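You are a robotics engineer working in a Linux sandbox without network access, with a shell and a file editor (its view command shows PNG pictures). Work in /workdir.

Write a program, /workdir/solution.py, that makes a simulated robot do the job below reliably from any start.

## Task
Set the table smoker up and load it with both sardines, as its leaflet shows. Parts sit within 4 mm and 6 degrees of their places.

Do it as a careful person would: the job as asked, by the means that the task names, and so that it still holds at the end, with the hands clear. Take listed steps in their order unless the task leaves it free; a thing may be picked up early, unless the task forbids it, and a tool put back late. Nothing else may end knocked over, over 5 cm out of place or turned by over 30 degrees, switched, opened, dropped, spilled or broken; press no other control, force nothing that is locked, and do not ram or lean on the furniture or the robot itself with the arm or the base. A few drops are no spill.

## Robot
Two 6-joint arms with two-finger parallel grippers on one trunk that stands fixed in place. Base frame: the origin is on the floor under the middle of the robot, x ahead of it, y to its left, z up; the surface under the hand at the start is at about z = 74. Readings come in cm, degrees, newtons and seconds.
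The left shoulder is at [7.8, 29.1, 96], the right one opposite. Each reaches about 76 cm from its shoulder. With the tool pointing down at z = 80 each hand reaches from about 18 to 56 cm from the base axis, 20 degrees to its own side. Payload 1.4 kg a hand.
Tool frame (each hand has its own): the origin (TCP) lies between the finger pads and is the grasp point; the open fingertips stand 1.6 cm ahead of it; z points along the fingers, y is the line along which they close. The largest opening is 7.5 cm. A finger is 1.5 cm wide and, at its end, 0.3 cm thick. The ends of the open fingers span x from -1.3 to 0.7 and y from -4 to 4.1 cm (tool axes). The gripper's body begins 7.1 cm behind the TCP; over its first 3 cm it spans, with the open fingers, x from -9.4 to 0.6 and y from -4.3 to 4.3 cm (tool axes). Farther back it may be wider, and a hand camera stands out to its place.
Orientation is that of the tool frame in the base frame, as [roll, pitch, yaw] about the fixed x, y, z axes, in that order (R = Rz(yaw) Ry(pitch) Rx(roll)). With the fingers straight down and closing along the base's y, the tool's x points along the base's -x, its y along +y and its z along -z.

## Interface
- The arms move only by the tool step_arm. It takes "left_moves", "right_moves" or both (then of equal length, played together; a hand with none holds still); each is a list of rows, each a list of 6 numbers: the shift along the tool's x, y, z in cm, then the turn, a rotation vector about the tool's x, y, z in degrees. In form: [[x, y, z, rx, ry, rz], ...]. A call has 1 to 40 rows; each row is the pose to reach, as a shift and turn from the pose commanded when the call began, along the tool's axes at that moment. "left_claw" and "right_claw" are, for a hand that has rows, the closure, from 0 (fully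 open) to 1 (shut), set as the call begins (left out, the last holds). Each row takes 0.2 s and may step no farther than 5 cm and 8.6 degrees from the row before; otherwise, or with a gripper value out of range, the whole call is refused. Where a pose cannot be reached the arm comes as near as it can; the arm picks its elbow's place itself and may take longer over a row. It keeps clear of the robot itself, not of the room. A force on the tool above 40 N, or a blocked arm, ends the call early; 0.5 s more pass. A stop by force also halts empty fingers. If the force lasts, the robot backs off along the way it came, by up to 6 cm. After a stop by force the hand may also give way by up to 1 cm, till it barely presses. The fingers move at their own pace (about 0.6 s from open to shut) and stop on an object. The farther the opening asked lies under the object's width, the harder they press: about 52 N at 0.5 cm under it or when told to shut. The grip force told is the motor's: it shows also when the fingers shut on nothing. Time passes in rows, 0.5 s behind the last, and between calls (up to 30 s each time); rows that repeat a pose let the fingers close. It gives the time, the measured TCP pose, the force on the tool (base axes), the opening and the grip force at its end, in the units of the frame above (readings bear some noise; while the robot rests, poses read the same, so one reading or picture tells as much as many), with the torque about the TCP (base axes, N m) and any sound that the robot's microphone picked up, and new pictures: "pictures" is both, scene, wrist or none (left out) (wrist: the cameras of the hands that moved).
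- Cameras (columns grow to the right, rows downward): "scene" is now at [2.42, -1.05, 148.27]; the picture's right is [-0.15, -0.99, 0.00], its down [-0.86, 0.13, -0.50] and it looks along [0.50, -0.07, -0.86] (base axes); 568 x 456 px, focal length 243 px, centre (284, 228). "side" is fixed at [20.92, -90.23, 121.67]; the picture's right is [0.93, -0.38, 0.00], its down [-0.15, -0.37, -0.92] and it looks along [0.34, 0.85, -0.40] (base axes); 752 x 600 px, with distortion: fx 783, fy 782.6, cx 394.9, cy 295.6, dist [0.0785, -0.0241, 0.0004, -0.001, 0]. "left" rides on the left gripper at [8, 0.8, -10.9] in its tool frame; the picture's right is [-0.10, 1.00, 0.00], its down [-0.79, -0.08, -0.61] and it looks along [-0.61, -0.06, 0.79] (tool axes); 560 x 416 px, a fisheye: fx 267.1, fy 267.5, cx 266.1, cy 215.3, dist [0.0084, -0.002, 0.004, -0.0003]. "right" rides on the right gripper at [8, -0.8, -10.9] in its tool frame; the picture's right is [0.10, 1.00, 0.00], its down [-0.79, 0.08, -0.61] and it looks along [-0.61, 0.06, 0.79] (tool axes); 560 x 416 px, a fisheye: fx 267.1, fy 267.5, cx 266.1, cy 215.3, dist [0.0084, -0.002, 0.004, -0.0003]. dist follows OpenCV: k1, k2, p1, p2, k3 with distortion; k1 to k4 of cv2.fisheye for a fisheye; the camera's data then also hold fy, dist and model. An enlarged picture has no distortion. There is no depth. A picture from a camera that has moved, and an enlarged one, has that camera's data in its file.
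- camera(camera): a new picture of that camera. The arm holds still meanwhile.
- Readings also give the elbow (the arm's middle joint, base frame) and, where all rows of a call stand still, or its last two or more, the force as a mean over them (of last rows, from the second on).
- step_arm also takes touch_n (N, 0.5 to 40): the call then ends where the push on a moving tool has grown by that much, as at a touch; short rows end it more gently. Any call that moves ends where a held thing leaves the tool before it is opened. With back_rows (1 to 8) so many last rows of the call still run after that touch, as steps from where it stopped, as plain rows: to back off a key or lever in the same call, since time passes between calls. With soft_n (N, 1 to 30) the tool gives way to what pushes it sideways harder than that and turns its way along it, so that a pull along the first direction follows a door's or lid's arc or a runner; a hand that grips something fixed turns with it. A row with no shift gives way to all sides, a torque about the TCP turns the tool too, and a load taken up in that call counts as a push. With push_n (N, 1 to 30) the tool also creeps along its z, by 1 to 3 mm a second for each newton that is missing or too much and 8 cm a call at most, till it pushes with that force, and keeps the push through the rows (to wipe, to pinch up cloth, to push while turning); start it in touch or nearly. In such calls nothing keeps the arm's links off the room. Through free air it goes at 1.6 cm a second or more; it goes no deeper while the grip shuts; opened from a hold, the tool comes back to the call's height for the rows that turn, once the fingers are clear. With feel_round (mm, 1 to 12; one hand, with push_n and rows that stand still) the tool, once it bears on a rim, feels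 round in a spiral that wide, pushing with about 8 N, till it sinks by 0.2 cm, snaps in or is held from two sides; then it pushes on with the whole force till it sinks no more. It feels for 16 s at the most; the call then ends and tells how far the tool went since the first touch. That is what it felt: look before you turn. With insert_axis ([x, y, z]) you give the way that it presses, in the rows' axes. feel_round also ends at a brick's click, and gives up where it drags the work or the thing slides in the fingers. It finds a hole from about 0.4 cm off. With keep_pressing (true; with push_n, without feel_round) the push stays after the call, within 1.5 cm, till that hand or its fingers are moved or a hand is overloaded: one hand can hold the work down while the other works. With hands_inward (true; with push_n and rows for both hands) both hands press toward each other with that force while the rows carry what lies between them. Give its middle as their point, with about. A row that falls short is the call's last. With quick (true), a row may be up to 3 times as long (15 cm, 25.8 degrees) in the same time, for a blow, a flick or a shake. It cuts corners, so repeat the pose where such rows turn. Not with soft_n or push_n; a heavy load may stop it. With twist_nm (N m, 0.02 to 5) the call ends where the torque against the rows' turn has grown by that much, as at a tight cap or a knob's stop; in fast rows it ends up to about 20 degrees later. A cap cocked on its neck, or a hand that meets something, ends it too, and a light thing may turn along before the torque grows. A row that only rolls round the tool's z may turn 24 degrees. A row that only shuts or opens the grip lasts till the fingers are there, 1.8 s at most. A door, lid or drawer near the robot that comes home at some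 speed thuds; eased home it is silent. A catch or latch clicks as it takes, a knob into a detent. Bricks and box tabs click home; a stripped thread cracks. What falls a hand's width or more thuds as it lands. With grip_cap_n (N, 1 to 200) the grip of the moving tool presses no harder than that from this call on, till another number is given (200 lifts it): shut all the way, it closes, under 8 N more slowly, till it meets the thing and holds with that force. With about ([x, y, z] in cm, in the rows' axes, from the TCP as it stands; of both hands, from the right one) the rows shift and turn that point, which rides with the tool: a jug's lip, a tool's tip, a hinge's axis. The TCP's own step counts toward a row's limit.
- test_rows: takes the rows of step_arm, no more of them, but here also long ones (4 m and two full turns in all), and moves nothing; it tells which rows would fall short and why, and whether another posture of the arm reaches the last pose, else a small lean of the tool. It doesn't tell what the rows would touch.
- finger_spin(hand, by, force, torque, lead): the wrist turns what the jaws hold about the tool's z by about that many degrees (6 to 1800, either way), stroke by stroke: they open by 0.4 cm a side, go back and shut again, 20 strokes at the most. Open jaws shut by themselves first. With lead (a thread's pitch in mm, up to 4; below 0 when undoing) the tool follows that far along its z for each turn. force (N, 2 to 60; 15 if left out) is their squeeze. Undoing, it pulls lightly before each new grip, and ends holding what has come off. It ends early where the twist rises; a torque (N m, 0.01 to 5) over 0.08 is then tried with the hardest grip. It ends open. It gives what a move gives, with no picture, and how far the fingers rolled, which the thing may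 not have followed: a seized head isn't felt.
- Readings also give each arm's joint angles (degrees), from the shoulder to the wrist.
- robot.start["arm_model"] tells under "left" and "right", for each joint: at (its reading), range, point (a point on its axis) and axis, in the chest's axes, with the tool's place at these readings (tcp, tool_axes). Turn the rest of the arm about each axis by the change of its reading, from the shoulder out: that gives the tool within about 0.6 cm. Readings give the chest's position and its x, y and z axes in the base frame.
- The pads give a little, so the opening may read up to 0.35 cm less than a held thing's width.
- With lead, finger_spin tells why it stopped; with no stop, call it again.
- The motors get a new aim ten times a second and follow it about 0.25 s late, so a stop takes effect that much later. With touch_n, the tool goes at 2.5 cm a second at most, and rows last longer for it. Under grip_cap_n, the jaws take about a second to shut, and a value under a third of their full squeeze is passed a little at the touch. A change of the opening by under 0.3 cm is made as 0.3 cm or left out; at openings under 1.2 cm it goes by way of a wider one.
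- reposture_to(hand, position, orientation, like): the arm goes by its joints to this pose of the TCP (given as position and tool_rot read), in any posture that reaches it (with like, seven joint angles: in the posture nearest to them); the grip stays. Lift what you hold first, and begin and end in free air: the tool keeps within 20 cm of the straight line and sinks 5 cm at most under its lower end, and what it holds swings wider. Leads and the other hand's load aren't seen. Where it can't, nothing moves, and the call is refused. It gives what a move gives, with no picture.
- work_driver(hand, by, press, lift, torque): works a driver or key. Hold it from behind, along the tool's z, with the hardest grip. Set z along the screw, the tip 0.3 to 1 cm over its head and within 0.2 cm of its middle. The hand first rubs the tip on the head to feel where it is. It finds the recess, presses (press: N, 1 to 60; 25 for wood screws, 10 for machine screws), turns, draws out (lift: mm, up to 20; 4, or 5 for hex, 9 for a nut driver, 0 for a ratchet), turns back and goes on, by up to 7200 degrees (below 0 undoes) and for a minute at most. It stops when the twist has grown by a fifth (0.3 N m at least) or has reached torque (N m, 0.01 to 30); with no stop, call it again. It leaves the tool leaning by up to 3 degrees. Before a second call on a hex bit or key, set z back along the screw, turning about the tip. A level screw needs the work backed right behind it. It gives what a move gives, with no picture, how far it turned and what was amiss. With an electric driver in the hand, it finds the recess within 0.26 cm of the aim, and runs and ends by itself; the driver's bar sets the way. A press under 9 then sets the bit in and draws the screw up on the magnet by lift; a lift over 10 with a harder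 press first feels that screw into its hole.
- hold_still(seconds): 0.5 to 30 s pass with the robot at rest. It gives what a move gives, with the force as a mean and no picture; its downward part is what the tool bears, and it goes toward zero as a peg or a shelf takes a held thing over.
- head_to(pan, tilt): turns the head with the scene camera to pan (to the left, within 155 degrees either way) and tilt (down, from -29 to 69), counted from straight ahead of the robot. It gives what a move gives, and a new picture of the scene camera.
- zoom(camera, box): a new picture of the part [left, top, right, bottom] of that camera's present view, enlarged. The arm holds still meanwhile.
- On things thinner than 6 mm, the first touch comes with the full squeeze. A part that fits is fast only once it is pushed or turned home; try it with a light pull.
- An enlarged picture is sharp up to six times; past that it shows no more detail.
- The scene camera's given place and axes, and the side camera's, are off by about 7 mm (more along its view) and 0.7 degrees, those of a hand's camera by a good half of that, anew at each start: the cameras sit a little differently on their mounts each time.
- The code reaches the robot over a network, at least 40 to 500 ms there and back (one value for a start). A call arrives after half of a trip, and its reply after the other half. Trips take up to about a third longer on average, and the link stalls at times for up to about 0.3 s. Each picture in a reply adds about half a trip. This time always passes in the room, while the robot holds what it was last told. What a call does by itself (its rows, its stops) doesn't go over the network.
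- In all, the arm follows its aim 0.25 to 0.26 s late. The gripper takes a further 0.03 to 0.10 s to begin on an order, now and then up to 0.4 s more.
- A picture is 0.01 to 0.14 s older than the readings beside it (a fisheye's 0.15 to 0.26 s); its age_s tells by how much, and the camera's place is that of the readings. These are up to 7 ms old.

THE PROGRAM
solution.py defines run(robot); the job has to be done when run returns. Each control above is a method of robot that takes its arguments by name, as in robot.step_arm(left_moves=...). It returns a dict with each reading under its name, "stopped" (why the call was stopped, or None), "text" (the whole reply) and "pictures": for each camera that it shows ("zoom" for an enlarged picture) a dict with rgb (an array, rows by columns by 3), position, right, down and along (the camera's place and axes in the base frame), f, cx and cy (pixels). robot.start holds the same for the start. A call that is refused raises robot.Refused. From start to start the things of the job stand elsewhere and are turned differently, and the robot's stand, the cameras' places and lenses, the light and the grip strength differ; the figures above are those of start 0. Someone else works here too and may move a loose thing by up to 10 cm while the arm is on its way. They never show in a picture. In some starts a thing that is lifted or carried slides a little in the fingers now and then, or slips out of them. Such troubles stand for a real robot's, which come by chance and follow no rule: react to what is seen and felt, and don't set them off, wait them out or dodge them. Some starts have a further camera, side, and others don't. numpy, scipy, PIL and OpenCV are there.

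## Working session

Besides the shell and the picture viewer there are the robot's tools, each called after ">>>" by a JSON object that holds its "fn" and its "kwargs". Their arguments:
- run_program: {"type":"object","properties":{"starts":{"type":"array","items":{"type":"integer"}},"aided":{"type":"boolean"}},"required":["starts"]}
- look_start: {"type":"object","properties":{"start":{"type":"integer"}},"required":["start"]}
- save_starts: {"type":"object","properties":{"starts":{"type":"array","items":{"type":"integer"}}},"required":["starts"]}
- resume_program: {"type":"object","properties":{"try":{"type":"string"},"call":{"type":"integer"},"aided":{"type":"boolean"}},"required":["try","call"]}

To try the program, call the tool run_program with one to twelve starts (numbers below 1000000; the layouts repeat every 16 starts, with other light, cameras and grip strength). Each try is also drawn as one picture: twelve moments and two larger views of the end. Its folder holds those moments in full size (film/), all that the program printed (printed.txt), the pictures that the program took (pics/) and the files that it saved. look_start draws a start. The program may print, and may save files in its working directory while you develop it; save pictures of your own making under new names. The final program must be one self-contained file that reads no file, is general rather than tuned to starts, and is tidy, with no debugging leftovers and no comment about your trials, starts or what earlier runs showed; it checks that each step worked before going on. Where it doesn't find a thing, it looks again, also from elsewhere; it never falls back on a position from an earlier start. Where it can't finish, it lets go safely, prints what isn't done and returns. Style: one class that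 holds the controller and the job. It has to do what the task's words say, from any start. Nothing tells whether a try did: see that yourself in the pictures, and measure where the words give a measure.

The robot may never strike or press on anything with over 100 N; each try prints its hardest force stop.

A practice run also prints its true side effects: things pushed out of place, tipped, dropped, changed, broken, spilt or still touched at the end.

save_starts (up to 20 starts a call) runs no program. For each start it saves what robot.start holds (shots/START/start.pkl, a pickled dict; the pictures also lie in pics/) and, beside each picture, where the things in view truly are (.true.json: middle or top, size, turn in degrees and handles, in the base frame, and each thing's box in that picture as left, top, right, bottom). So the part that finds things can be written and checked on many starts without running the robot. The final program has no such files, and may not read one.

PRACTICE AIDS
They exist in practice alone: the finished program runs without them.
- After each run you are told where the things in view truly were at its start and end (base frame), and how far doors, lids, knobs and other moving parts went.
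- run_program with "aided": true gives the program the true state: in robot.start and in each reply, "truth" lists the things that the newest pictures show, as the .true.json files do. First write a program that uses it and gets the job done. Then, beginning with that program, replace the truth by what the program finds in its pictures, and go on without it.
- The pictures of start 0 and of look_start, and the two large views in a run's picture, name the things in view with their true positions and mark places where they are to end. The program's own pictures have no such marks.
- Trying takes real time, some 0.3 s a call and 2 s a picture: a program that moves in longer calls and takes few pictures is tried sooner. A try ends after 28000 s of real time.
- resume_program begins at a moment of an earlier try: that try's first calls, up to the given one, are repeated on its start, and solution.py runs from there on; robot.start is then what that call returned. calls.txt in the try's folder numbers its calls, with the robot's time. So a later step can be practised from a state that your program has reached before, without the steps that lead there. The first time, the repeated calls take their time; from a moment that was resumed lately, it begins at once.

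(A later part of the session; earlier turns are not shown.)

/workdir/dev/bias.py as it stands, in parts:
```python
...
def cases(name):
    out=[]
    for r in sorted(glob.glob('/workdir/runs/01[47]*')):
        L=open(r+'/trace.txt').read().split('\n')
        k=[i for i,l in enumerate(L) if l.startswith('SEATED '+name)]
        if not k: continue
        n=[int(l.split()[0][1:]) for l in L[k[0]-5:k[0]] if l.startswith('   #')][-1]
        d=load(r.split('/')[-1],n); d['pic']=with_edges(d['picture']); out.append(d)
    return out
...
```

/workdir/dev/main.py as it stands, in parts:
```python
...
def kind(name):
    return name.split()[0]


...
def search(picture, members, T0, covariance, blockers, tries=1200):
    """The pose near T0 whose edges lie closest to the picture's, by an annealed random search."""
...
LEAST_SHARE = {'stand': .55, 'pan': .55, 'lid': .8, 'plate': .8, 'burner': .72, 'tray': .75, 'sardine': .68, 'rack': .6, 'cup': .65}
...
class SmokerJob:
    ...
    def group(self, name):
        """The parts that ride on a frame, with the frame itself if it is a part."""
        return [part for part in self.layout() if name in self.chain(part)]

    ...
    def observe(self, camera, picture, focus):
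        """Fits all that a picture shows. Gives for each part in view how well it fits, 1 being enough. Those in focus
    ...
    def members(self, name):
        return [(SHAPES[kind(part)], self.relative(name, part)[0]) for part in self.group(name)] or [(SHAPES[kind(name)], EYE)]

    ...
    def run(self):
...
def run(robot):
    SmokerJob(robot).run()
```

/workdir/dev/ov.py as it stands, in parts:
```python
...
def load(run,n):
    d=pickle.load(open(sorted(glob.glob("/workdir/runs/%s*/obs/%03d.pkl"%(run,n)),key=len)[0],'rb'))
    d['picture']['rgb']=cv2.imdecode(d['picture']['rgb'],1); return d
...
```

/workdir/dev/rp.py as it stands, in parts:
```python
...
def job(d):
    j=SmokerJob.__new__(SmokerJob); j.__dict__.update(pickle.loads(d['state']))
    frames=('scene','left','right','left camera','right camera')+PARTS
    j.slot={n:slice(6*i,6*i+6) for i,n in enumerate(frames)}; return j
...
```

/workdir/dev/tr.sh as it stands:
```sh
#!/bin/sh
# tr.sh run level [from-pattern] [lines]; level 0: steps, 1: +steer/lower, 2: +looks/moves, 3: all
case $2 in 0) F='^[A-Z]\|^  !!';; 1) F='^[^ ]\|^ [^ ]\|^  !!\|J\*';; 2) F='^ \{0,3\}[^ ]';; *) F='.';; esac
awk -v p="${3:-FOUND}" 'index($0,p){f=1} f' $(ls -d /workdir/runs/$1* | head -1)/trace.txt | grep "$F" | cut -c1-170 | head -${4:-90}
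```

View /workdir/v/rp153.png

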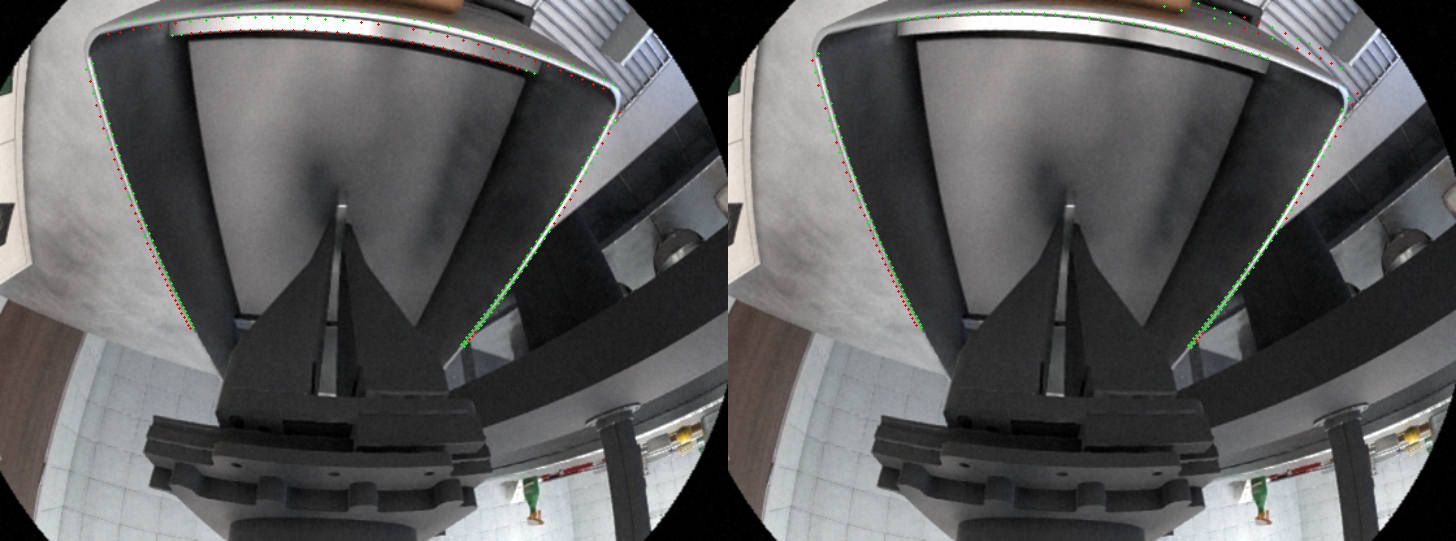

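```bash
cd /workdir; sed -n 1,186p src/p2_shapes.py
```

```text
# ---------------------------------------------------------------- shapes
# Each has its origin in the middle of its foot and its x axis along its length. Lines, circles (radius, z) and the
# flanks of rods (end, end, radius) or of a fish's body (x, half width) are what a camera sees as edges; along gaps it
# should see none. Boxes and tubes (inner radius, outer radius, z0, z1) hide what is behind them, lattices other parts only.

Shape = namedtuple('Shape', 'lines boxes circles rods tubes body lattices gaps', defaults=((),) * 8)


def mirrored(items, axes=(0, 1)):
    items = [np.array(item, float) for item in items]
    for axis in axes:
        items += [item * np.where(np.arange(3) == axis, -1, 1) for item in items]
    return items


def path(*points):
    return list(zip(points[:-1], points[1:]))


def rectangle(x, y, z, corner=0.0):
    return (mirrored([((x, corner - y, z), (x, y - corner, z))], (0,))
            + mirrored([((corner - x, y, z), (x - corner, y, z))], (1,)))


def block(x, y, z0, z1):
    return rectangle(x, y, z1) + rectangle(x, y, z0) + mirrored([((x, y, z0), (x, y, z1))])


def upright(radius, z0, z1):
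    return (0, 0, z0), (0, 0, z1), radius


def stand_shape():
    post = (path((7.7, 6.4, .42), (7.7, 6.4, 7.4), (9.8, 6.4, 7.4), (9.8, 4.3, 7.4), (9.8, 4.3, .42))
            + path((7.7, 6, .42), (7.7, 6, 7.4), (9.4, 6, 7.4), (9.4, 4.3, 7.4), (9.4, 4.3, .42))
            + path((9.8, 6.4, 0), (9.8, 6.4, 7.4)))
    bar = [((x, -y, z), (x, y, z)) for x, y in ((7.25, 6), (9.8, 4.3)) for z in (5.75, 6.15)]
    base = mirrored([((-7.7, 6.4, .42), (7.7, 6.4, .42))], (1,)) + mirrored([((9.8, -4.3, .42), (9.8, 4.3, .42))], (0,))
    return Shape(lines=rectangle(9.8, 6.4, 0) + base + mirrored(post) + mirrored(bar, (0,)),
                 boxes=[((-9.8, -6.4, 0), (9.8, 6.4, .42))] + mirrored([((7.25, -6.2, 5.75), (9.8, 6.2, 6.15))], (0,))
                 + mirrored([((7.7, 6, 0), (9.8, 6.4, 7.4)), ((9.4, 4.3, 0), (9.8, 6.4, 7.4))]),
                 circles=[(2.7, 1.25), (3.1, 1.25), (2.7, .42), (3.1, .42)], tubes=[(2.7, 3.1, 0, 1.25)])


def pan_shape():
    ledge = [((x, -5.6, z), (x, 5.6, z)) for x, z in ((7.95, 4.05), (7.95, 3.75), (9, 4.05))]
    handle = [((10.6, -2, z), (10.6, 2, z)) for z in (5.3, 6.55)]
    rims = [line for size in ((9.2, 5.8, 7.8), (9, 5.6, 7.8), (9.2, 5.8, 0), (9, 5.57, .33)) for line in rectangle(*size, .4)]
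    end = [((9, -5.6, 0), (9.2, 5.6, 7.8)), ((7.95, -5.6, 3.75), (9, 5.6, 4.05)), ((9.2, -2, 5.4), (10.6, 2, 6.6))]
    return Shape(lines=rims + mirrored([((9.15, 5.68, 0), (9.15, 5.68, 7.8))]) + mirrored(ledge + handle, (0,)),
                 boxes=[((-9.2, -5.8, 0), (9.2, 5.8, .2))] + mirrored(end, (0,))
                 + mirrored([((-9, 5.6, 0), (9, 5.8, 7.8))], (1,)),
                 circles=[(2.45, .75), (2.8, .75), (2.45, .2), (2.8, .2)], tubes=[(2.45, 2.8, 0, .75)])


def plate_shape():
    legs = (mirrored([((7.65, -5.3, 0), (7.65, 5.3, 0))], (0,))
            + mirrored([((7.65, 5.3, 0), (7.65, 5.3, 2.5)), ((7.38, 5.3, 0), (7.38, 5.3, 2.23))]))
    return Shape(lines=rectangle(7.65, 5.3, 2.5) + legs + mirrored([((-7.38, 5.3, 2.23), (7.38, 5.3, 2.23))], (1,))
                 + block(2, .18, 2.5, 3.4),
                 boxes=[((-7.65, -5.3, 2.23), (7.65, 5.3, 2.5)), ((-2, -.18, 2.5), (2, .18, 3.4))]
                 + mirrored([((7.38, -5.3, 0), (7.65, 5.3, 2.5))], (0,)))


def rack_shape():
    wires = mirrored([((x, 2.8, .3), (x, 4.3, .3)) for x in np.linspace(-7.93, 7.93, 11)], (1,))
    return Shape(lines=block(2.45, .15, .4, 2.97), boxes=[((-2.45, -.15, .4), (2.45, .15, 2.97))],
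                 rods=[(*rod, .15) for rod in rectangle(8.55, 5.15, .15, .3)] + [(*wire, .1) for wire in wires],
                 lattices=[((-8.7, -5.3, 0), (8.7, 5.3, .25))], gaps=mirrored([((x, -4.5, .2), (x, 4.5, .2)) for x in (9.1, 9.4)], (0,)))


def fingers_shape(opening):
    """The edges of the fingers that their camera sees, in the tool frame."""
    y = opening / 2
    return Shape(lines=mirrored(path((.9, y + .12, -5.25), (.9, y, -1.4), (.9, y, 1.25), (.9, y + .2, 1.25),
                                     (.9, y + .6, -1.4), (.9, y + 2.3, -5.55)), (1,)))


def gripper_shape(opening):
    """What the hand and forearm hide, in the tool frame."""
    y = opening / 2
    finger = [((back, y, z0), (1, y + thick, z1))
              for z0, z1, back, thick in ((0, 1.6, -2, .5), (-1.5, 0, -3.4, .8), (-3, -1.5, -5, 1.4), (-6, -3, -9.4, 2.4))]
    return Shape(boxes=mirrored(finger, (1,)) + [((-9.4, -4.5, -9), (1, 4.5, -5.5)), ((-8, -3.5, -26), (-.9, 3.5, -7))])


SHAPES = {
    'stand': stand_shape(),
    'pan': pan_shape(),
    'plate': plate_shape(),
    'burner': Shape(circles=[(2.5, 0), (2.5, 2.5), (1.65, 3), (1.65, 3.6), (1.35, 3.6)],
                    rods=[upright(2.5, 0, 2.5), upright(1.65, 3, 3.6)], tubes=[(0, 2.5, 0, 2.5), (0, 1.65, 0, 3.6)]),
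    'cup': Shape(circles=[(2.25, 0), (2.25, 2), (2.12, 2), (2.12, 1.7)], rods=[upright(2.25, 0, 2)],
                 tubes=[(0, 2.25, 0, 1.7), (2.12, 2.25, 0, 2)]),
    'rack': rack_shape(),
    'lid': Shape(lines=rectangle(8.7, 5.3, 0), gaps=rectangle(8.7, 5.3, 1.05, 1),
                 boxes=[((-9.27, -5.87, .8), (9.27, 5.87, 1.05)), ((-8.7, -5.3, 0), (8.7, 5.3, .8))],
                 rods=[upright(1.4, 2.1, 3.6)] + [(*rod, .14) for rod in rectangle(9.28, 5.88, .925)],
                 circles=[(1.4, 2.1), (1.4, 3.6)], tubes=[(0, 1.4, 2.1, 3.6)]),
    'tray': Shape(lines=rectangle(8, 6.25, .8, 1.2) + rectangle(7.75, 6, .9, 1.2), boxes=[((-7.7, -6, 0), (7.7, 6, .25))],
                  lattices=mirrored([((7.75, -6.25, 0), (8, 6.25, .9))], (0,)) + mirrored([((-8, 6, 0), (8, 6.25, .9))], (1,))),
    'sardine': Shape(lines=mirrored(path((5.2, .42, .8), (7.03, 1.41, .8), (5.77, 0, .8)), (1,)) + path((-6.8, -.15, .8), (-6.8, .15, .8)),
                     body=[(-6.8, .15), (-6.55, .38), (-5.6, .85), (-4, 1.19), (-1.7, 1.33), (1, 1.23), (3.3, .84), (5.2, .31)],
                     boxes=[((-4, -.8, .35), (1, .8, 1.25))], lattices=[((-5, -1.3, .5), (2.5, 1.3, 1.1)), ((-6.8, -.9, 0), (6.8, .9, 1.6))]),
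}


def kind(name):
    return name.split()[0]


def outline(shape, eye, step):
    """Points along the shape's edges as seen from eye, their directions, and a number for each edge, below zero for gaps."""
    lines = [np.array(line, float) for line in shape.lines]
    for side in (-1, 1):
        for a, b, r in shape.rods:
            ends = np.array([a, b], float)
            axis = (ends[1] - ends[0]) / np.linalg.norm(ends[1] - ends[0])
            toward = eye - ends[0] - axis * (axis @ (eye - ends[0]))
            far = max(np.linalg.norm(toward), r)
            lines.append(ends + r / far * (r / far * toward + side * np.sqrt(1 - (r / far) ** 2) * np.cross(axis, toward)))
        if shape.body:
            x, r = np.array(shape.body).T
            y, z = eye[1], (eye[2] - .75) / .59
            a = np.arctan2(z, y) + side * np.arccos(np.clip((r + np.gradient(r, x) * (eye[0] - x)) / np.hypot(y, z), -.8, .8))
            lines += [np.array(line) for line in path(*np.c_[x, r * np.cos(a), .75 + .59 * r * np.sin(a)])]
    points, ways, numbers = [], [], []
    for number, (a, b) in enumerate([*shape.gaps, *lines], -len(shape.gaps)):
        length = np.linalg.norm(b - a)
        n = max(1, int(length / step))
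        points.append(a + (np.arange(n)[:, None] + .5) / n * (b - a))
        ways.append(np.tile((b - a) / length, (n, 1)))
        numbers.append(np.full(n, number))
    for number, (r, z) in enumerate(shape.circles):
        n = max(16, int(2 * np.pi * r / step))
        a = (np.arange(n) + .5) * 2 * np.pi / n
        points.append(np.c_[r * np.cos(a), r * np.sin(a), np.full(n, z)])
        ways.append(np.c_[-np.sin(a), np.cos(a), 0 * a])
        numbers.append(len(lines) + 4 * number + np.arange(n) * 4 // n)
    return np.vstack(points), np.vstack(ways), np.concatenate(numbers)


def hidden(shape, points, eye, grow):
    """Which points the shape hides from eye: grown a little for other things, shrunk for its own edges."""
    ray = eye - points
    ray[np.abs(ray) < 1e-9] = 1e-9
    result = np.zeros(len(points), bool)
    if shape.boxes:
        boxes = np.sort([*shape.boxes, *shape.lattices * (grow > 0)], axis=1)
        a, b = ((boxes[:, 0] - grow - points[:, None]) / ray[:, None], (boxes[:, 1] + grow - points[:, None]) / ray[:, None])
        result |= (np.maximum(np.minimum(a, b).max(2), 0) < np.minimum(np.maximum(a, b).min(2), 1)).any(1)
    for inner, outer, z0, z1 in shape.tubes:
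        a, b = (z0 - grow - points[:, 2]) / ray[:, 2], (z1 + grow - points[:, 2]) / ray[:, 2]
        enter, leave = np.maximum(np.minimum(a, b), 0), np.minimum(np.maximum(a, b), 1)
        closest = np.clip(-(points[:, :2] * ray[:, :2]).sum(1) / (ray[:, :2] ** 2).sum(1), enter, leave)
        r = [np.linalg.norm(points[:, :2] + t[:, None] * ray[:, :2], axis=1) for t in (enter, leave, closest)]
        result |= (enter < leave) & (r[2] < outer + grow) & (np.maximum(r[0], r[1]) > (inner - grow if inner else -1))
    return result


def distance(shape, points):
    """From points to the shape; zero inside it."""
    result = np.full(points.shape[:-1], np.inf)
    for box in list(shape.boxes) + list(shape.lattices):
        low, high = np.sort(box, axis=0)
        result = np.minimum(result, (np.maximum(np.maximum(low - points, points - high), 0) ** 2).sum(-1))
    for inner, outer, z0, z1 in shape.tubes:
        r, z = np.hypot(points[..., 0], points[..., 1]), points[..., 2]
        result = np.minimum(result, (r - np.clip(r, inner, outer)) ** 2 + (z - np.clip(z, z0, z1)) ** 2)
    return np.sqrt(result)


def room(points, things):
    """From points to the nearest of things, a list of (kind, pose)."""
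    result = np.full(points.shape[:-1], 9.0)
    for what, T in things:
        local = apply(inv(T), points.reshape(-1, 3)).reshape(points.shape)
        near = (np.abs(local[..., :2]) < HALF_SIZE[what] + 4).all(-1) & (local[..., 2] < 12)
        result[near] = np.minimum(result[near], distance(SHAPES[what], local[near]))
    return result


SKELETON = {what: outline(shape._replace(gaps=()), np.array([0, 0, 50.]), 1.2)[0] for what, shape in SHAPES.items()}
HALF_SIZE = {what: np.abs(points[:, :2]).max(0) for what, points in SKELETON.items()}
```

```bash
cd /workdir/dev; cat > jumps.py <<'E'
"""replays all looks with jumps; prints the decision's numbers"""
import sys,glob,re,main
from main import *
from ov import load
from rp import job
for r in sys.argv[1:]:
  for D in sorted(glob.glob('/workdir/runs/'+r+'*')):
    L=open(D+'/trace.txt').read().split('\n'); run=D.split('/')[-1]
    looks=[(i,l) for i,l in enumerate(L) if l.startswith('   #')]
    for k,(i,l) in enumerate(looks):
        if 'J' not in l: continue
        n=int(l.split()[0][1:]); d=load(run,n); j=job(d); m0=main.match; f0=j.fit; calls=[]
        def m(p,mem,T,c,b=()):
            r=m0(p,mem,T,c,b); calls.append(r); return r
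        def fit(camera,picture,members,suspects):
            calls.clear(); r=f0(camera,picture,members,suspects)
            if len(calls)>1:
                found=calls[0]; least=min(LEAST_SHARE[kind(x)] for x in members)
                for lo,mg in zip(calls[1:],(.08,.15)):
                    old=lo.score>found.score+mg and lo.count>.8*found.count and lo.share>.9*least
                    new=lo.score*min(1,lo.count/found.count)>found.score+mg and lo.share>.9*least
                    if old!=new:
                        errs=[re.search(r'err\[[^]]*\]',x[1]) for x in looks[max(0,k-2):k+3]]
                        print(run[-11:],n,camera[0],members[0] if len(members)==1 else 'ALL',len(suspects),'old' if old else 'NEW','%.2f/%.2f/%d -> %.2f/%.2f/%d'%(found.share,found.score,found.count,lo.share,lo.score,lo.count),'d %.2f'%np.linalg.norm((lo.pose-found.pose)[:3,3]),' '.join(e.group()[3:] if e else '-' for e in errs),flush=True)
                    if old: found=lo
            return r
        main.match=m; j.fit=fit; j.observe(d['camera'],d['picture'],d['focus']); main.match=m0
E
(OMP_NUM_THREADS=1 python3 jumps.py 019 > /tmp/j19.txt &  OMP_NUM_THREADS=1 python3 jumps.py 020 > /tmp/j20.txt; wait); cat /tmp/j19.txt /tmp/j20.txt | cut -c1-190; grep -c "panJ.*handJ" ../runs/0{19,20}*/trace.txt | tr '\n' ' ' | sed 's/..\/runs\///g; s/\/trace.txt//g'
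```

```text
019_start28 55 l pan 1 old 0.73/0.56/353 -> 0.81/0.64/346 d 0.32 - - - - [.04 -.13 -.02]
019_start28 132 r rack 1 old 0.64/0.46/542 -> 0.78/0.54/538 d 0.19 - - - - -
019_start29 77 r cup 1 old 0.71/0.54/111 -> 0.81/0.62/110 d 0.31 - - - - [.21 -.39 -.23]
019_start29 128 s plate 2 old 0.75/0.68/202 -> 0.91/0.88/162 d 0.16 [.03 -.15 .08] - [.03 .06 .09] - [-.06 .06 .12]
019_start30 141 s sardine 1 2 old 0.61/0.50/103 -> 0.82/0.66/100 d 0.20 - - [.03 .03 .23] - [-.10 .10 .11]
019_start31 135 r plate 1 old 0.86/0.79/210 -> 0.95/0.89/173 d 0.10 - [.04 -.05 -.06] - - -
019_start31 156 r stand 1 old 0.92/0.76/77 -> 0.92/0.87/72 d 0.37 - [.05 .02 .27] - [.07 -.09 .20] -
019_start31 177 s sardine 1 2 old 0.63/0.52/95 -> 0.82/0.64/88 d 0.19 - - [.08 -.09 .23] - [.02 .07 .15]
019_start31 195 s sardine 1 1 old 0.75/0.58/203 -> 0.86/0.69/191 d 0.09 - - [.04 -.15 -.10] [.01 -.04 .07] -
019_start31 209 s sardine 2 2 old 0.64/0.56/109 -> 0.85/0.65/108 d 0.11 [-.02 .02 .01] - [.07 -.12 .11] - [.04 .03 -.01]
019_start32 144 s plate 2 old 0.86/0.71/99 -> 0.89/0.80/94 d 0.56 [.02 -.07 .13] - [.04 .09 -.21] - [.03 -.19 .24]
019_start32 150 s plate 2 old 0.88/0.73/88 -> 0.88/0.82/84 d 0.24 [.06 -.22 .14] - [.06 .07 .04] - -
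019_start32 312 r ALL 1 old 0.48/0.41/582 -> 0.58/0.51/536 d 0.34 - - - [.02 .08 -.13] -
019_start33 111 s plate 2 old 0.99/0.83/70 -> 0.99/0.92/69 d 0.19 [.06 .22 .18] - [.02 .12 -.02] - -
019_start33 138 s rack 2 old 0.85/0.62/214 -> 0.86/0.70/211 d 0.42 [-.05 -.11 -.02] - [.06 .16 .24] - -
019_start35 153 l pan 2 old 0.68/0.52/293 -> 0.73/0.62/285 d 0.20 - [.08 .07 .21] - [.01 .20 .22] -
020_start36 48 r stand 1 old 0.74/0.58/540 -> 0.84/0.68/508 d 0.21 - - - - -
020_start37 67 l stand 1 old 0.78/0.75/203 -> 0.86/0.84/170 d 0.46 - [-.04 -.05 .18] - [.37 -.05 .08] -
020_start37 77 l stand 1 old 0.72/0.70/177 -> 0.83/0.79/161 d 0.30 - [.19 -.11 .14] - [.44 -.05 -.00] -
020_start37 175 s rack 2 old 0.82/0.47/473 -> 0.87/0.55/470 d 0.27 [.12 .01 .04] - [-.06 .04 .36] - [.09 -.05 .04]
020_start38 153 r pan 2 old 0.61/0.54/250 -> 0.74/0.69/213 d 0.54 - [-.03 .09 -.03] - [.49 -.03 .07] -
020_start38 155 r pan 2 old 0.52/0.46/248 -> 0.63/0.59/215 d 0.57 - [.49 -.03 .07] - [1.07 -.03 .05] -
020_start38 181 r pan 2 old 0.67/0.57/237 -> 0.78/0.72/201 d 0.57 - [-.01 .01 -.05] - [.59 -.02 -.06] -
020_start38 203 r pan 2 old 0.51/0.47/233 -> 0.69/0.63/189 d 0.76 - - - [.71 -.03 -.15] -
020_start38 213 r pan 2 old 0.59/0.53/224 -> 0.73/0.67/192 d 0.43 - [.03 .02 -.01] - [.51 -.02 -.00] -
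020_start38 215 r pan 2 old 0.51/0.46/231 -> 0.66/0.60/192 d 0.57 - [.51 -.02 -.00] - [.79 .02 -.05] -
020_start38 219 r pan 2 old 0.61/0.53/221 -> 0.74/0.64/185 d 0.47 - [-.02 .03 -.05] - [.67 -.01 -.04] -
020_start38 221 r pan 2 old 0.56/0.50/211 -> 0.68/0.61/184 d 0.38 - [.67 -.01 -.04] - [.71 -.03 -.06] -
020_start38 241 r pan 2 old 0.64/0.58/230 -> 0.76/0.70/195 d 0.45 - [-.00 -.07 -.05] - [.64 .03 -.06] -
020_start38 243 r ALL 1 old 0.54/0.49/268 -> 0.64/0.58/219 d 0.35 - [.64 .03 -.06] - [.70 -.01 -.10] -
020_start38 249 r pan 2 old 0.57/0.51/224 -> 0.74/0.65/185 d 0.51 - [-.04 .01 -.07] - [.50 .01 -.06] -
020_start38 255 r pan 2 old 0.62/0.54/222 -> 0.78/0.69/185 d 0.45 - [-.04 -.04 -.12] - [.55 .04 -.06] -
020_start38 257 r pan 2 old 0.55/0.49/229 -> 0.67/0.59/190 d 0.61 - [.55 .04 -.06] - [.81 .07 -.04] -
020_start38 267 r pan 2 old 0.52/0.47/215 -> 0.67/0.60/173 d 0.59 - [-.01 .06 -.05] - [.72 .01 .02] -
020_start38 324 r pan 2 old 0.67/0.57/221 -> 0.74/0.66/218 d 0.69 - - - [-.27 -.23 -.26] -
020_start40 150 s rack 2 old 0.57/0.46/328 -> 0.79/0.54/293 d 0.28 [-.09 .14 .25] - [-.03 .07 .21] - [-.10 .01 .04]
020_start42 200 s pan 1 old 0.76/0.65/353 -> 0.86/0.73/310 d 0.01 [-.04 -.12 .22] - [-.15 -.06 .29] - [.14 -.19 -.04]
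020_start42 268 s pan 1 old 0.62/0.56/200 -> 0.76/0.67/171 d 0.05 [-.07 -.02 .07] - [-.07 .13 .09] - [-.11 .03 .18]
020_start42 291 r stand 1 NEW 0.05/0.03/130 -> 0.65/0.52/89 d 1.54 - - - [.00 -.07 .01] -
020_start42 294 s pan 1 old 0.72/0.60/187 -> 0.76/0.70/157 d 0.21 [.00 -.07 .01] - [.05 -.15 .02] - [.05 -.02 .03]
019_start28:0 019_start29:0 019_start30:0 019_start31:0 019_start32:2 019_start33:0 019_start34:0 019_start35:0 020_start36:1 020_start37:0 020_start38:14 020_start39:0 020_start40:2 020_start41:0 020_start42:1 020_start59:0 
```

```bash
cd /workdir; sh dev/tr.sh 020_start42 2 "SEAT lid far" 75
```

```text
SEAT lid far [53.7 -18.1 87.2] strain 0.0
  move r 44 dq [-34.4 -28.8 20.8 19.5 -29.8 50.3] qerr [-0.1 -0.1 -0.3 0.8 -0.4 -0.1] err [-.14 -.26 .18] F [-9 -4 -5]
   #265 r lid*91 [-.00 -.02 -.03][0.6 -0.1 -0.1] 
   #266 s pan*84 sta*84 lidJ*85 handJ* [-.84 .26 -.22][0.2 -1.8 -3.6] err[-.07 -.02 .07]-0.7
  move r 6 dq [1.4 0.9 3.5 -4.9 -1.7 -0.0] qerr [-0.0 0.3 -0.9 -0.0 0.2 -0.1] err [.35 .15 .23] F [2 -0 1]
   #267 r lid*92 [.05 .10 .24][0.1 -1.5 1.6] 
   #268 s panJ*76 sta*81 lid*86 [.03 .04 .01][0.2 0.2 -0.0] err[-.07 .13 .09]-0.2
   #269 r lid*90 [.00 .01 .01][0.0 -0.1 -0.0] 
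   #270 s pan*69 sta*84 lid*81 [-.03 .07 .00][0.1 0.1 -0.0] err[-.11 .03 .18]-0.1
 steer lid 2 [.10 .15] side 0.21 z[-.31 .07]
 lower lid 0.0 6 [-.11 -.01] side 0.12 z[.08 .19] F [-0 0 8]
   #271 r lid*91 [.00 .00 -.01][0.6 -0.0 0.1] 
   #272 s panJ*76 sta*79 lid*91 [.04 -.06 .05][-0.3 0.0 0.1] err[-.06 -.22 .09]0.1
  move r 7 dq [-0.0 -0.5 -3.1 3.6 -0.0 0.0] qerr [-0.0 -0.2 0.8 -0.7 -0.0 -0.1] err [-.06 -.08 -.17] F [-0 -0 -6]
   #273 r lid*92 [.00 .00 -.00][0.2 -0.0 0.0] 
   #274 s pan*80 sta*76 lid*85 [-.03 .04 .02][0.0 -0.0 -0.1] err[-.01 -.25 .10]-0.3
   #275 r lid*93 [.00 .00 .00][0.1 -0.0 0.0] 
   #276 s pan*68 sta*80 lid*87 [.01 .04 .03][-0.1 0.0 -0.1] err[.04 -.22 .07]-1.0
 steer lid 2 [.00 .03] side 0.03 z[-.03 .18]
 lower lid 0.0 6 [-.17 .04] side 0.20 z[.05 .21] F [3 1 7]
   #277 r lid*89 [.00 .01 -.00][0.1 -0.0 0.0] 
   #278 s pan*62 sta*80 lid*94 [.11 .05 .07][-0.1 -0.1 0.1] err[-.04 -.14 .03]-0.2
  grip right 4.4 -> 4.44 0.0
  move r 12 dq [0.0 -0.9 -11.0 12.0 -0.0 0.0] qerr [-0.2 1.0 0.2 0.5 0.1 -0.0] err [-.25 -.23 -.99] F [-9 -3 -3]
   #279 r lid*94 [-.08 -.06 .01][0.1 -0.0 0.8] 
  move r 23 dq [-35.7 -35.0 40.2 19.0 26.1 -59.5] qerr [0.1 -0.9 1.0 0.3 0.2 -0.0] err [-.50 .23 -.01] F [5 -1 2]
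   #280 s   
   #281 s   
   #282 s pan*69 sta*78 lid*99 [.01 .00 .02][-0.0 0.0 -0.1] err[.01 -.26 .08]-0.2
   #283 s pan*77 sta*88 [-.02 -.01 .01][-0.0 -0.1 -0.1] err[-.10 -.04 .06]0.8
   #284 s pan*79 sta*85 [-.01 -.00 .00][0.0 -0.0 -0.0] err[-.02 .06 .00]0.1
   #285 s lid*98 pan*79 sta*81 [.00 .00 .00][-0.0 -0.0 -0.0] err[.09 -.31 -.05]-0.3
UNSEATED lid [.29 .00 .25 .32] true [0.2 0.2 0.1 0.0 0.0] err[.09 -.31 -.05 -.31]
PICK lid right lean 25 [0.0 0.0 2.7] side -165 t=1218
  move r 21 dq [30.7 39.5 -55.1 -8.8 0.1 12.9] qerr [0.0 -0.0 -0.1 0.2 0.2 -0.0] err [-.06 .07 .07] F [-10 -4 -4]
  grip right 5.4 -> 5.42 0.1
   #286 r tra 38 lid*91 [.15 -.10 -.07][0.3 0.2 0.5] 
  move r 8 dq [-0.2 -1.5 12.6 -10.8 0.3 0.1] qerr [-0.2 0.1 0.6 -0.4 0.1 -0.0] err [-.03 -.13 -.33] F [10 3 2]
   #287 r tra 44 lid*95 [-.25 .07 -.03][0.1 -0.3 0.3] 
   #288 r lid*95 [-.01 .00 -.02][0.0 0.0 0.0] 
 steer right 0 [.13 -.13] side 0.19 z[.07 .07]
 lower right 0.1 4 [-.02 -.03] side 0.07 z[.04 .12] F [0 0 3]
   #289 r lid*94 [.04 -.07 .03][-0.0 -0.0 0.1] 
  grip right 0.0 -> 2.66 53.8
  move r 9 dq [-0.0 -0.1 -1.0 1.1 0.0 -0.0] qerr [0.1 -0.2 -1.1 0.3 -0.1 -0.1] err [.33 .14 .75] F [-2 -1 -6]
   #290 r lid*94 sta 24 [.01 -.01 -.05][-0.0 0.4 0.3] 
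SEAT lid NEAR [53.8 -17.8 87.2] strain 0.0
   #291 r lid*94 panJ*56 sta*5 handJ* [-.00 -.00 -.01][-0.0 0.0 0.0] 
   #292 s pan*62 sta*80 lidJ*97 handJ* [.63 .40 -.15][-1.0 1.1 -0.8] err[.00 -.07 .01]-0.1
   #293 r lid*92 pan*38 sta*86 [.02 .16 .25][-1.4 -0.2 0.3] 
   #294 s panJ*76 sta*79 lid*99 [-.02 .02 -.01][0.0 0.0 -0.1] err[.05 -.15 .02]0.1
 steer lid 2 [-.06 .15] side 0.18 z[.24 .41]
 lower lid 0.0 6 [.02 -.00] side 0.02 z[-.05 .25] F [2 0 3]
   #295 r lid*92 pan*64 sta*92 [.00 .01 .02][-0.2 -0.0 0.0] 
   #296 s pan*63 sta*80 lid*97 [.06 .01 -.00][-0.1 -0.2 -0.0] err[.05 -.02 .03]0.3
  grip right 4.4 -> 4.38 0.0
  move r 12 dq [-0.0 1.4 -15.0 13.6 0.0 -0.0] qerr [0.0 0.5 0.8 0.4 -0.0 -0.1] err [-.41 -.08 -.89] F [-11 -3 -4]
   #297 r lid*91 [.03 -.05 .07][-0.5 -0.3 -0.4] 
  move r 21 dq [-31.1 -41.7 55.9 7.3 -0.2 -16.4] qerr [0.5 -0.6 0.3 0.3 -0.1 0.3] err [-.20 .25 .16] F [6 -1 1]
   #298 s   
   #299 s   
   #300 s pan*82 sta*80 lid*99 [.01 .01 .01][-0.0 -0.1 0.0] err[.08 -.01 .06]0.5
   #301 s pan*79 sta*81 [-.01 -.00 .00][-0.0 0.0 0.0] err[-.00 -.01 .06]0.8
   #302 s pan*76 sta*81 [-.01 -.00 .00][-0.0 0.0 0.0] err[.08 .09 .00]0.1
   #303 s lid*99 pan*75 sta*78 [.00 -.00 .00][-0.0 -0.0 -0.0] err[.13 -.04 -.04]0.6
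SEATED lid [.11 .01 .26 .61] true [-0.0 0.1 0.1 0.0 0.0] err[.13 -.04 -.04 .61]
TROUBLE The smoker is set up and loaded.
END
```

```bash
cd /workdir/dev; cat > stops.py <<'E'
import pickle,sys,glob
import numpy as np
for r in sys.argv[1:]:
  for d in sorted(glob.glob('/workdir/runs/'+r+'*')):
    try: T=pickle.load(open(d+'/tape.pkl','rb'))[0]
    except Exception: continue
    big=(0,0)
    for op,a,st in T:
        if op=='note':
            r_=a[0]
            if r_.get('stopped'): print(d[-11:],r_.get('clock'),r_['stopped'][:110],r_.get('left_wrist_force'),r_.get('right_wrist_force'))
            for h in('left','right'):
                if h+'_wrist_force' in r_: big=max(big,(round(float(np.linalg.norm(r_[h+'_wrist_force']))),r_.get('clock')))
    print(d[-11:],'max F',big)
E
python3 stops.py 020 | cut -c1-230; sh tr.sh 020_start38 3 "SEAT plate NEAR" 400 | awk '/F \[/{s=$0; sub(/.*F \[/,"",s); sub(/\].*/,"",s); split(s,a," "); if (a[1]^2+a[2]^2+a[3]^2>250) print}' | head
```

```text
020_start36 max F (19, 175.5)
020_start37 max F (18, 203.4)
020_start38 523.6 stopped in row 2 (right hand): the force on the tool passed its limit at 40 N (the readings are from after the [-0.1, -0.7, 0.0] [-1.7, -1.6, 1.1]
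020_start38 1071.9 stopped in row 10 (right hand): the held thing left the tool; the commanded pose is now the measured one [0.2, -0.2, 0.4] [0.4, -0.4, 0.0]
020_start38 max F (17, 136.0)
020_start39 196.1 stopped in row 6 (right hand): the held thing left the tool; the commanded pose is now the measured one [0.5, -0.5, -0.6] [-0.5, -0.6, 0.3]
020_start39 258.5 stopped in row 15 (right hand): the held thing left the tool; the commanded pose is now the measured one [0.0, 0.6, 0.6] [-1.3, 0.0, -1.4]
020_start39 613.4 stopped in row 10 (right hand): the held thing left the tool; the commanded pose is now the measured one [0.1, -0.7, 0.9] [0.7, 0.8, 0.4]
020_start39 max F (20, 322.0)
020_start40 max F (18, 126.2)
020_start41 129.6 stopped in row 18 (left hand): the arm was blocked; the commanded pose is now the measured one [0.6, 0.4, -2.5] [0.2, 0.5, 0.5]
020_start41 max F (19, 183.2)
020_start42 max F (19, 182.7)
020_start59 51.0 stopped in row 6 (right hand): the held thing left the tool; the commanded pose is now the measured one [2.4, 0.5, 0.2] [-1.6, -1.2, -2.9]
020_start59 266.1 stopped in row 20 (left hand): the arm was blocked; the commanded pose is now the measured one [1.9, -0.1, -2.9] [0.1, -0.5, 0.0]
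020_start59 max F (17, 251.6)
```

```bash
cd /workdir; grep -n " 52[0-9]\.\| 51[5-9]\.\| 53[0-5]\." runs/020_start38/calls.txt; sh dev/tr.sh 020_start38 3 "SEAT cup far" 200 | grep -B28 -A3 "PICK plate" | cut -c1-150; python3 - <<'E'
import pickle
T=pickle.load(open('/workdir/runs/020_start38/tape.pkl','rb'))[0]
for op,a,st in T:
    if op=='note' and 515<a[0].get('clock',0)<530: print({k:v for k,v in a[0].items() if k in('clock','stopped','right_position','right_tool_rot','right_joint angles','right_opening','left_position')})
E
```

```text
308:308 515.7 s step_arm
309:309 517.2 s step_arm
310:310 518.8 s step_arm
311:311 520.3 s step_arm
312:312 520.5 s camera
313:313 522.0 s zoom
314:314 523.6 s step_arm
315:315 527.2 s step_arm
316:316 527.4 s camera
317:317 534.1 s step_arm
318:318 535.1 s reposture_to
319:319 535.3 s zoom
      -> [.00 -.06] side 0.06 z[.14 .14] 
 lower cup 1.4 15 [.00 -.06] side 0.06 z[.14 .14] F [0 0 2]
   #120 r cup*58 pan*74 sta*91 [.00 -.02 -.03][0.3 -0.0 0.1] 
   #121 s pan*75 sta*86 [-.02 .02 .01][0.0 0.0 -0.1] err[.02 .08 .26]-0.0
 steer cup 0 [.01 .05] side 0.05 z[-.02 -.02]
     drive r 3 dq [0.0 0.8 0.0 -0.5 0.0 0.3] qerr [-0.0 -0.1 0.1 -0.1 0.1 -0.2] err [.01 -.02 .03] F [-1 1 2]
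      -> [-.03 .02] side 0.04 z[.04 .04] 
     drive r 3 dq [0.0 0.0 1.5 -1.9 0.1 0.0] qerr [0.0 0.4 -0.9 0.9 -0.1 0.1] err [.03 .01 .09] F [1 0 4]
      -> [-.02 .00] side 0.02 z[.10 .10] 
     drive r 3 dq [0.0 0.6 0.0 -0.3 0.0 0.1] qerr [0.0 -0.6 0.5 -0.1 0.1 0.0] err [-.14 -.04 .24] F [2 1 6]
      -> [.12 .03] side 0.12 z[.25 .25] 
     drive r 3 dq [0.0 0.7 0.0 -0.7 0.0 -0.3] qerr [0.0 -0.7 -0.0 0.7 0.1 -0.0] err [-.10 -.04 .51] F [0 -0 7]
      -> [.09 .02] side 0.09 z[.52 .52] stall
     drive r 3 dq [0.0 0.0 2.0 -2.7 0.0 -0.2] qerr [-0.0 -0.2 -1.5 2.1 0.0 -0.0] err [-.01 -.02 .75] F [4 2 11]
      -> [.04 .03] side 0.04 z[.77 .77] stall
 lower cup 0.0 5 [.04 .03] side 0.04 z[.17 .17] F [4 2 11]
   #122 r pan*76 sta*90 [-.01 -.00 .02][-0.0 0.0 -0.0] 
   #123 s pan*73 sta*85 [-.02 .01 .03][0.3 -0.1 0.2] err[.04 .11 .15]-0.0
  grip right 5.4 -> 5.42 1.2
  move r 12 dq [0.0 -3.0 -7.7 10.7 0.0 -0.0] qerr [-0.2 -1.6 -2.8 2.4 -0.1 -0.2] err [.48 .07 2.46] F [-0 -1 -4]
   #124 r cup*74 [-.18 .19 -.15][1.0 0.1 0.3] 
  move r 25 dq [-46.5 -39.0 37.1 14.2 2.9 -21.1] qerr [-0.7 -1.1 -0.1 -0.0 1.3 -0.2] err [.04 .05 .46] F [2 0 -0]
   #125 s   
   #126 s   
   #127 s sar2*81 [.00 -.00 -.00][0.0 -0.0 -0.0] 
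   #128 s pan*80 sta*89 cup*71 [-.00 -.00 .01][0.3 -0.0 0.1] err[.09 .04 .02]-0.0
   #129 s cup*71 pan*80 sta*89 [.00 .00 -.00][0.0 0.0 -0.0] err[.07 -.01 -.06]-0.0
SEATED cup [.09 .01 .04 .00] true [-0.0 -0.1 0.1 0.0 0.0] err[.07 -.01 -.06 -.00]
PICK plate right lean 15 [0.0 0.0 3.0] side -138 t=535
  move r 22 dq [23.8 44.2 -36.7 -22.1 9.3 -19.6] qerr [-0.2 0.1 -0.7 0.5 -0.0 -0.3] err [.13 -.17 .24] F [2 0 3]
  grip right 2.8 -> 2.81 0.1
   #130 r pla*94 [-1.18 -.44 -.18][2.2 -1.2 -2.3] 
{'stopped': None, 'clock': 515.7, 'left_position': [27.83, 38.1, 96.9], 'right_position': [44.98, -6.79, 83.71], 'right_tool_rot': [-178.0, 13.6, -150.5], 'right_opening': 4.41, 'right_joint angles': [31.5, 42.6, 0.0, 78.1, 45.8, 92.4, 1.9]}
{'stopped': None, 'clock': 517.2, 'left_position': [27.83, 38.1, 96.9], 'right_position': [44.85, -6.82, 83.53], 'right_tool_rot': [-178.1, 13.5, -150.6], 'right_opening': 4.41, 'right_joint angles': [31.5, 42.6, 0.0, 78.5, 45.5, 92.4, 2.1]}
{'stopped': None, 'clock': 518.8, 'left_position': [27.83, 38.1, 96.9], 'right_position': [44.87, -6.81, 83.5], 'right_tool_rot': [-178.1, 13.5, -150.3], 'right_opening': 4.41, 'right_joint angles': [31.5, 42.7, 0.0, 78.5, 45.4, 92.4, 1.8]}
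{'stopped': None, 'clock': 520.3, 'left_position': [27.83, 38.1, 96.9], 'right_position': [44.91, -6.82, 83.45], 'right_tool_rot': [-178.1, 13.8, -150.1], 'right_opening': 4.41, 'right_joint angles': [31.5, 42.4, 0.0, 79.1, 44.7, 92.3, 1.5]}
{'stopped': 'stopped in row 2 (right hand): the force on the tool passed its limit at 40 N (the readings are from after the stop); the commanded pose is now the measured one', 'clock': 523.6, 'left_position': [27.81, 38.12, 96.9], 'right_position': [44.98, -6.83, 83.19], 'right_tool_rot': [-178.1, 14.2, -150.1], 'right_opening': 5.42, 'right_joint angles': [31.4, 42.3, 0.0, 79.8, 43.7, 92.3, 1.4]}
{'stopped': None, 'clock': 527.2, 'left_position': [27.81, 38.12, 96.9], 'right_position': [45.46, -6.76, 91.15], 'right_tool_rot': [-178.0, 16.2, -150.1], 'right_opening': 5.39, 'right_joint angles': [31.3, 37.8, 0.0, 69.2, 56.9, 92.4, 1.4]}
```

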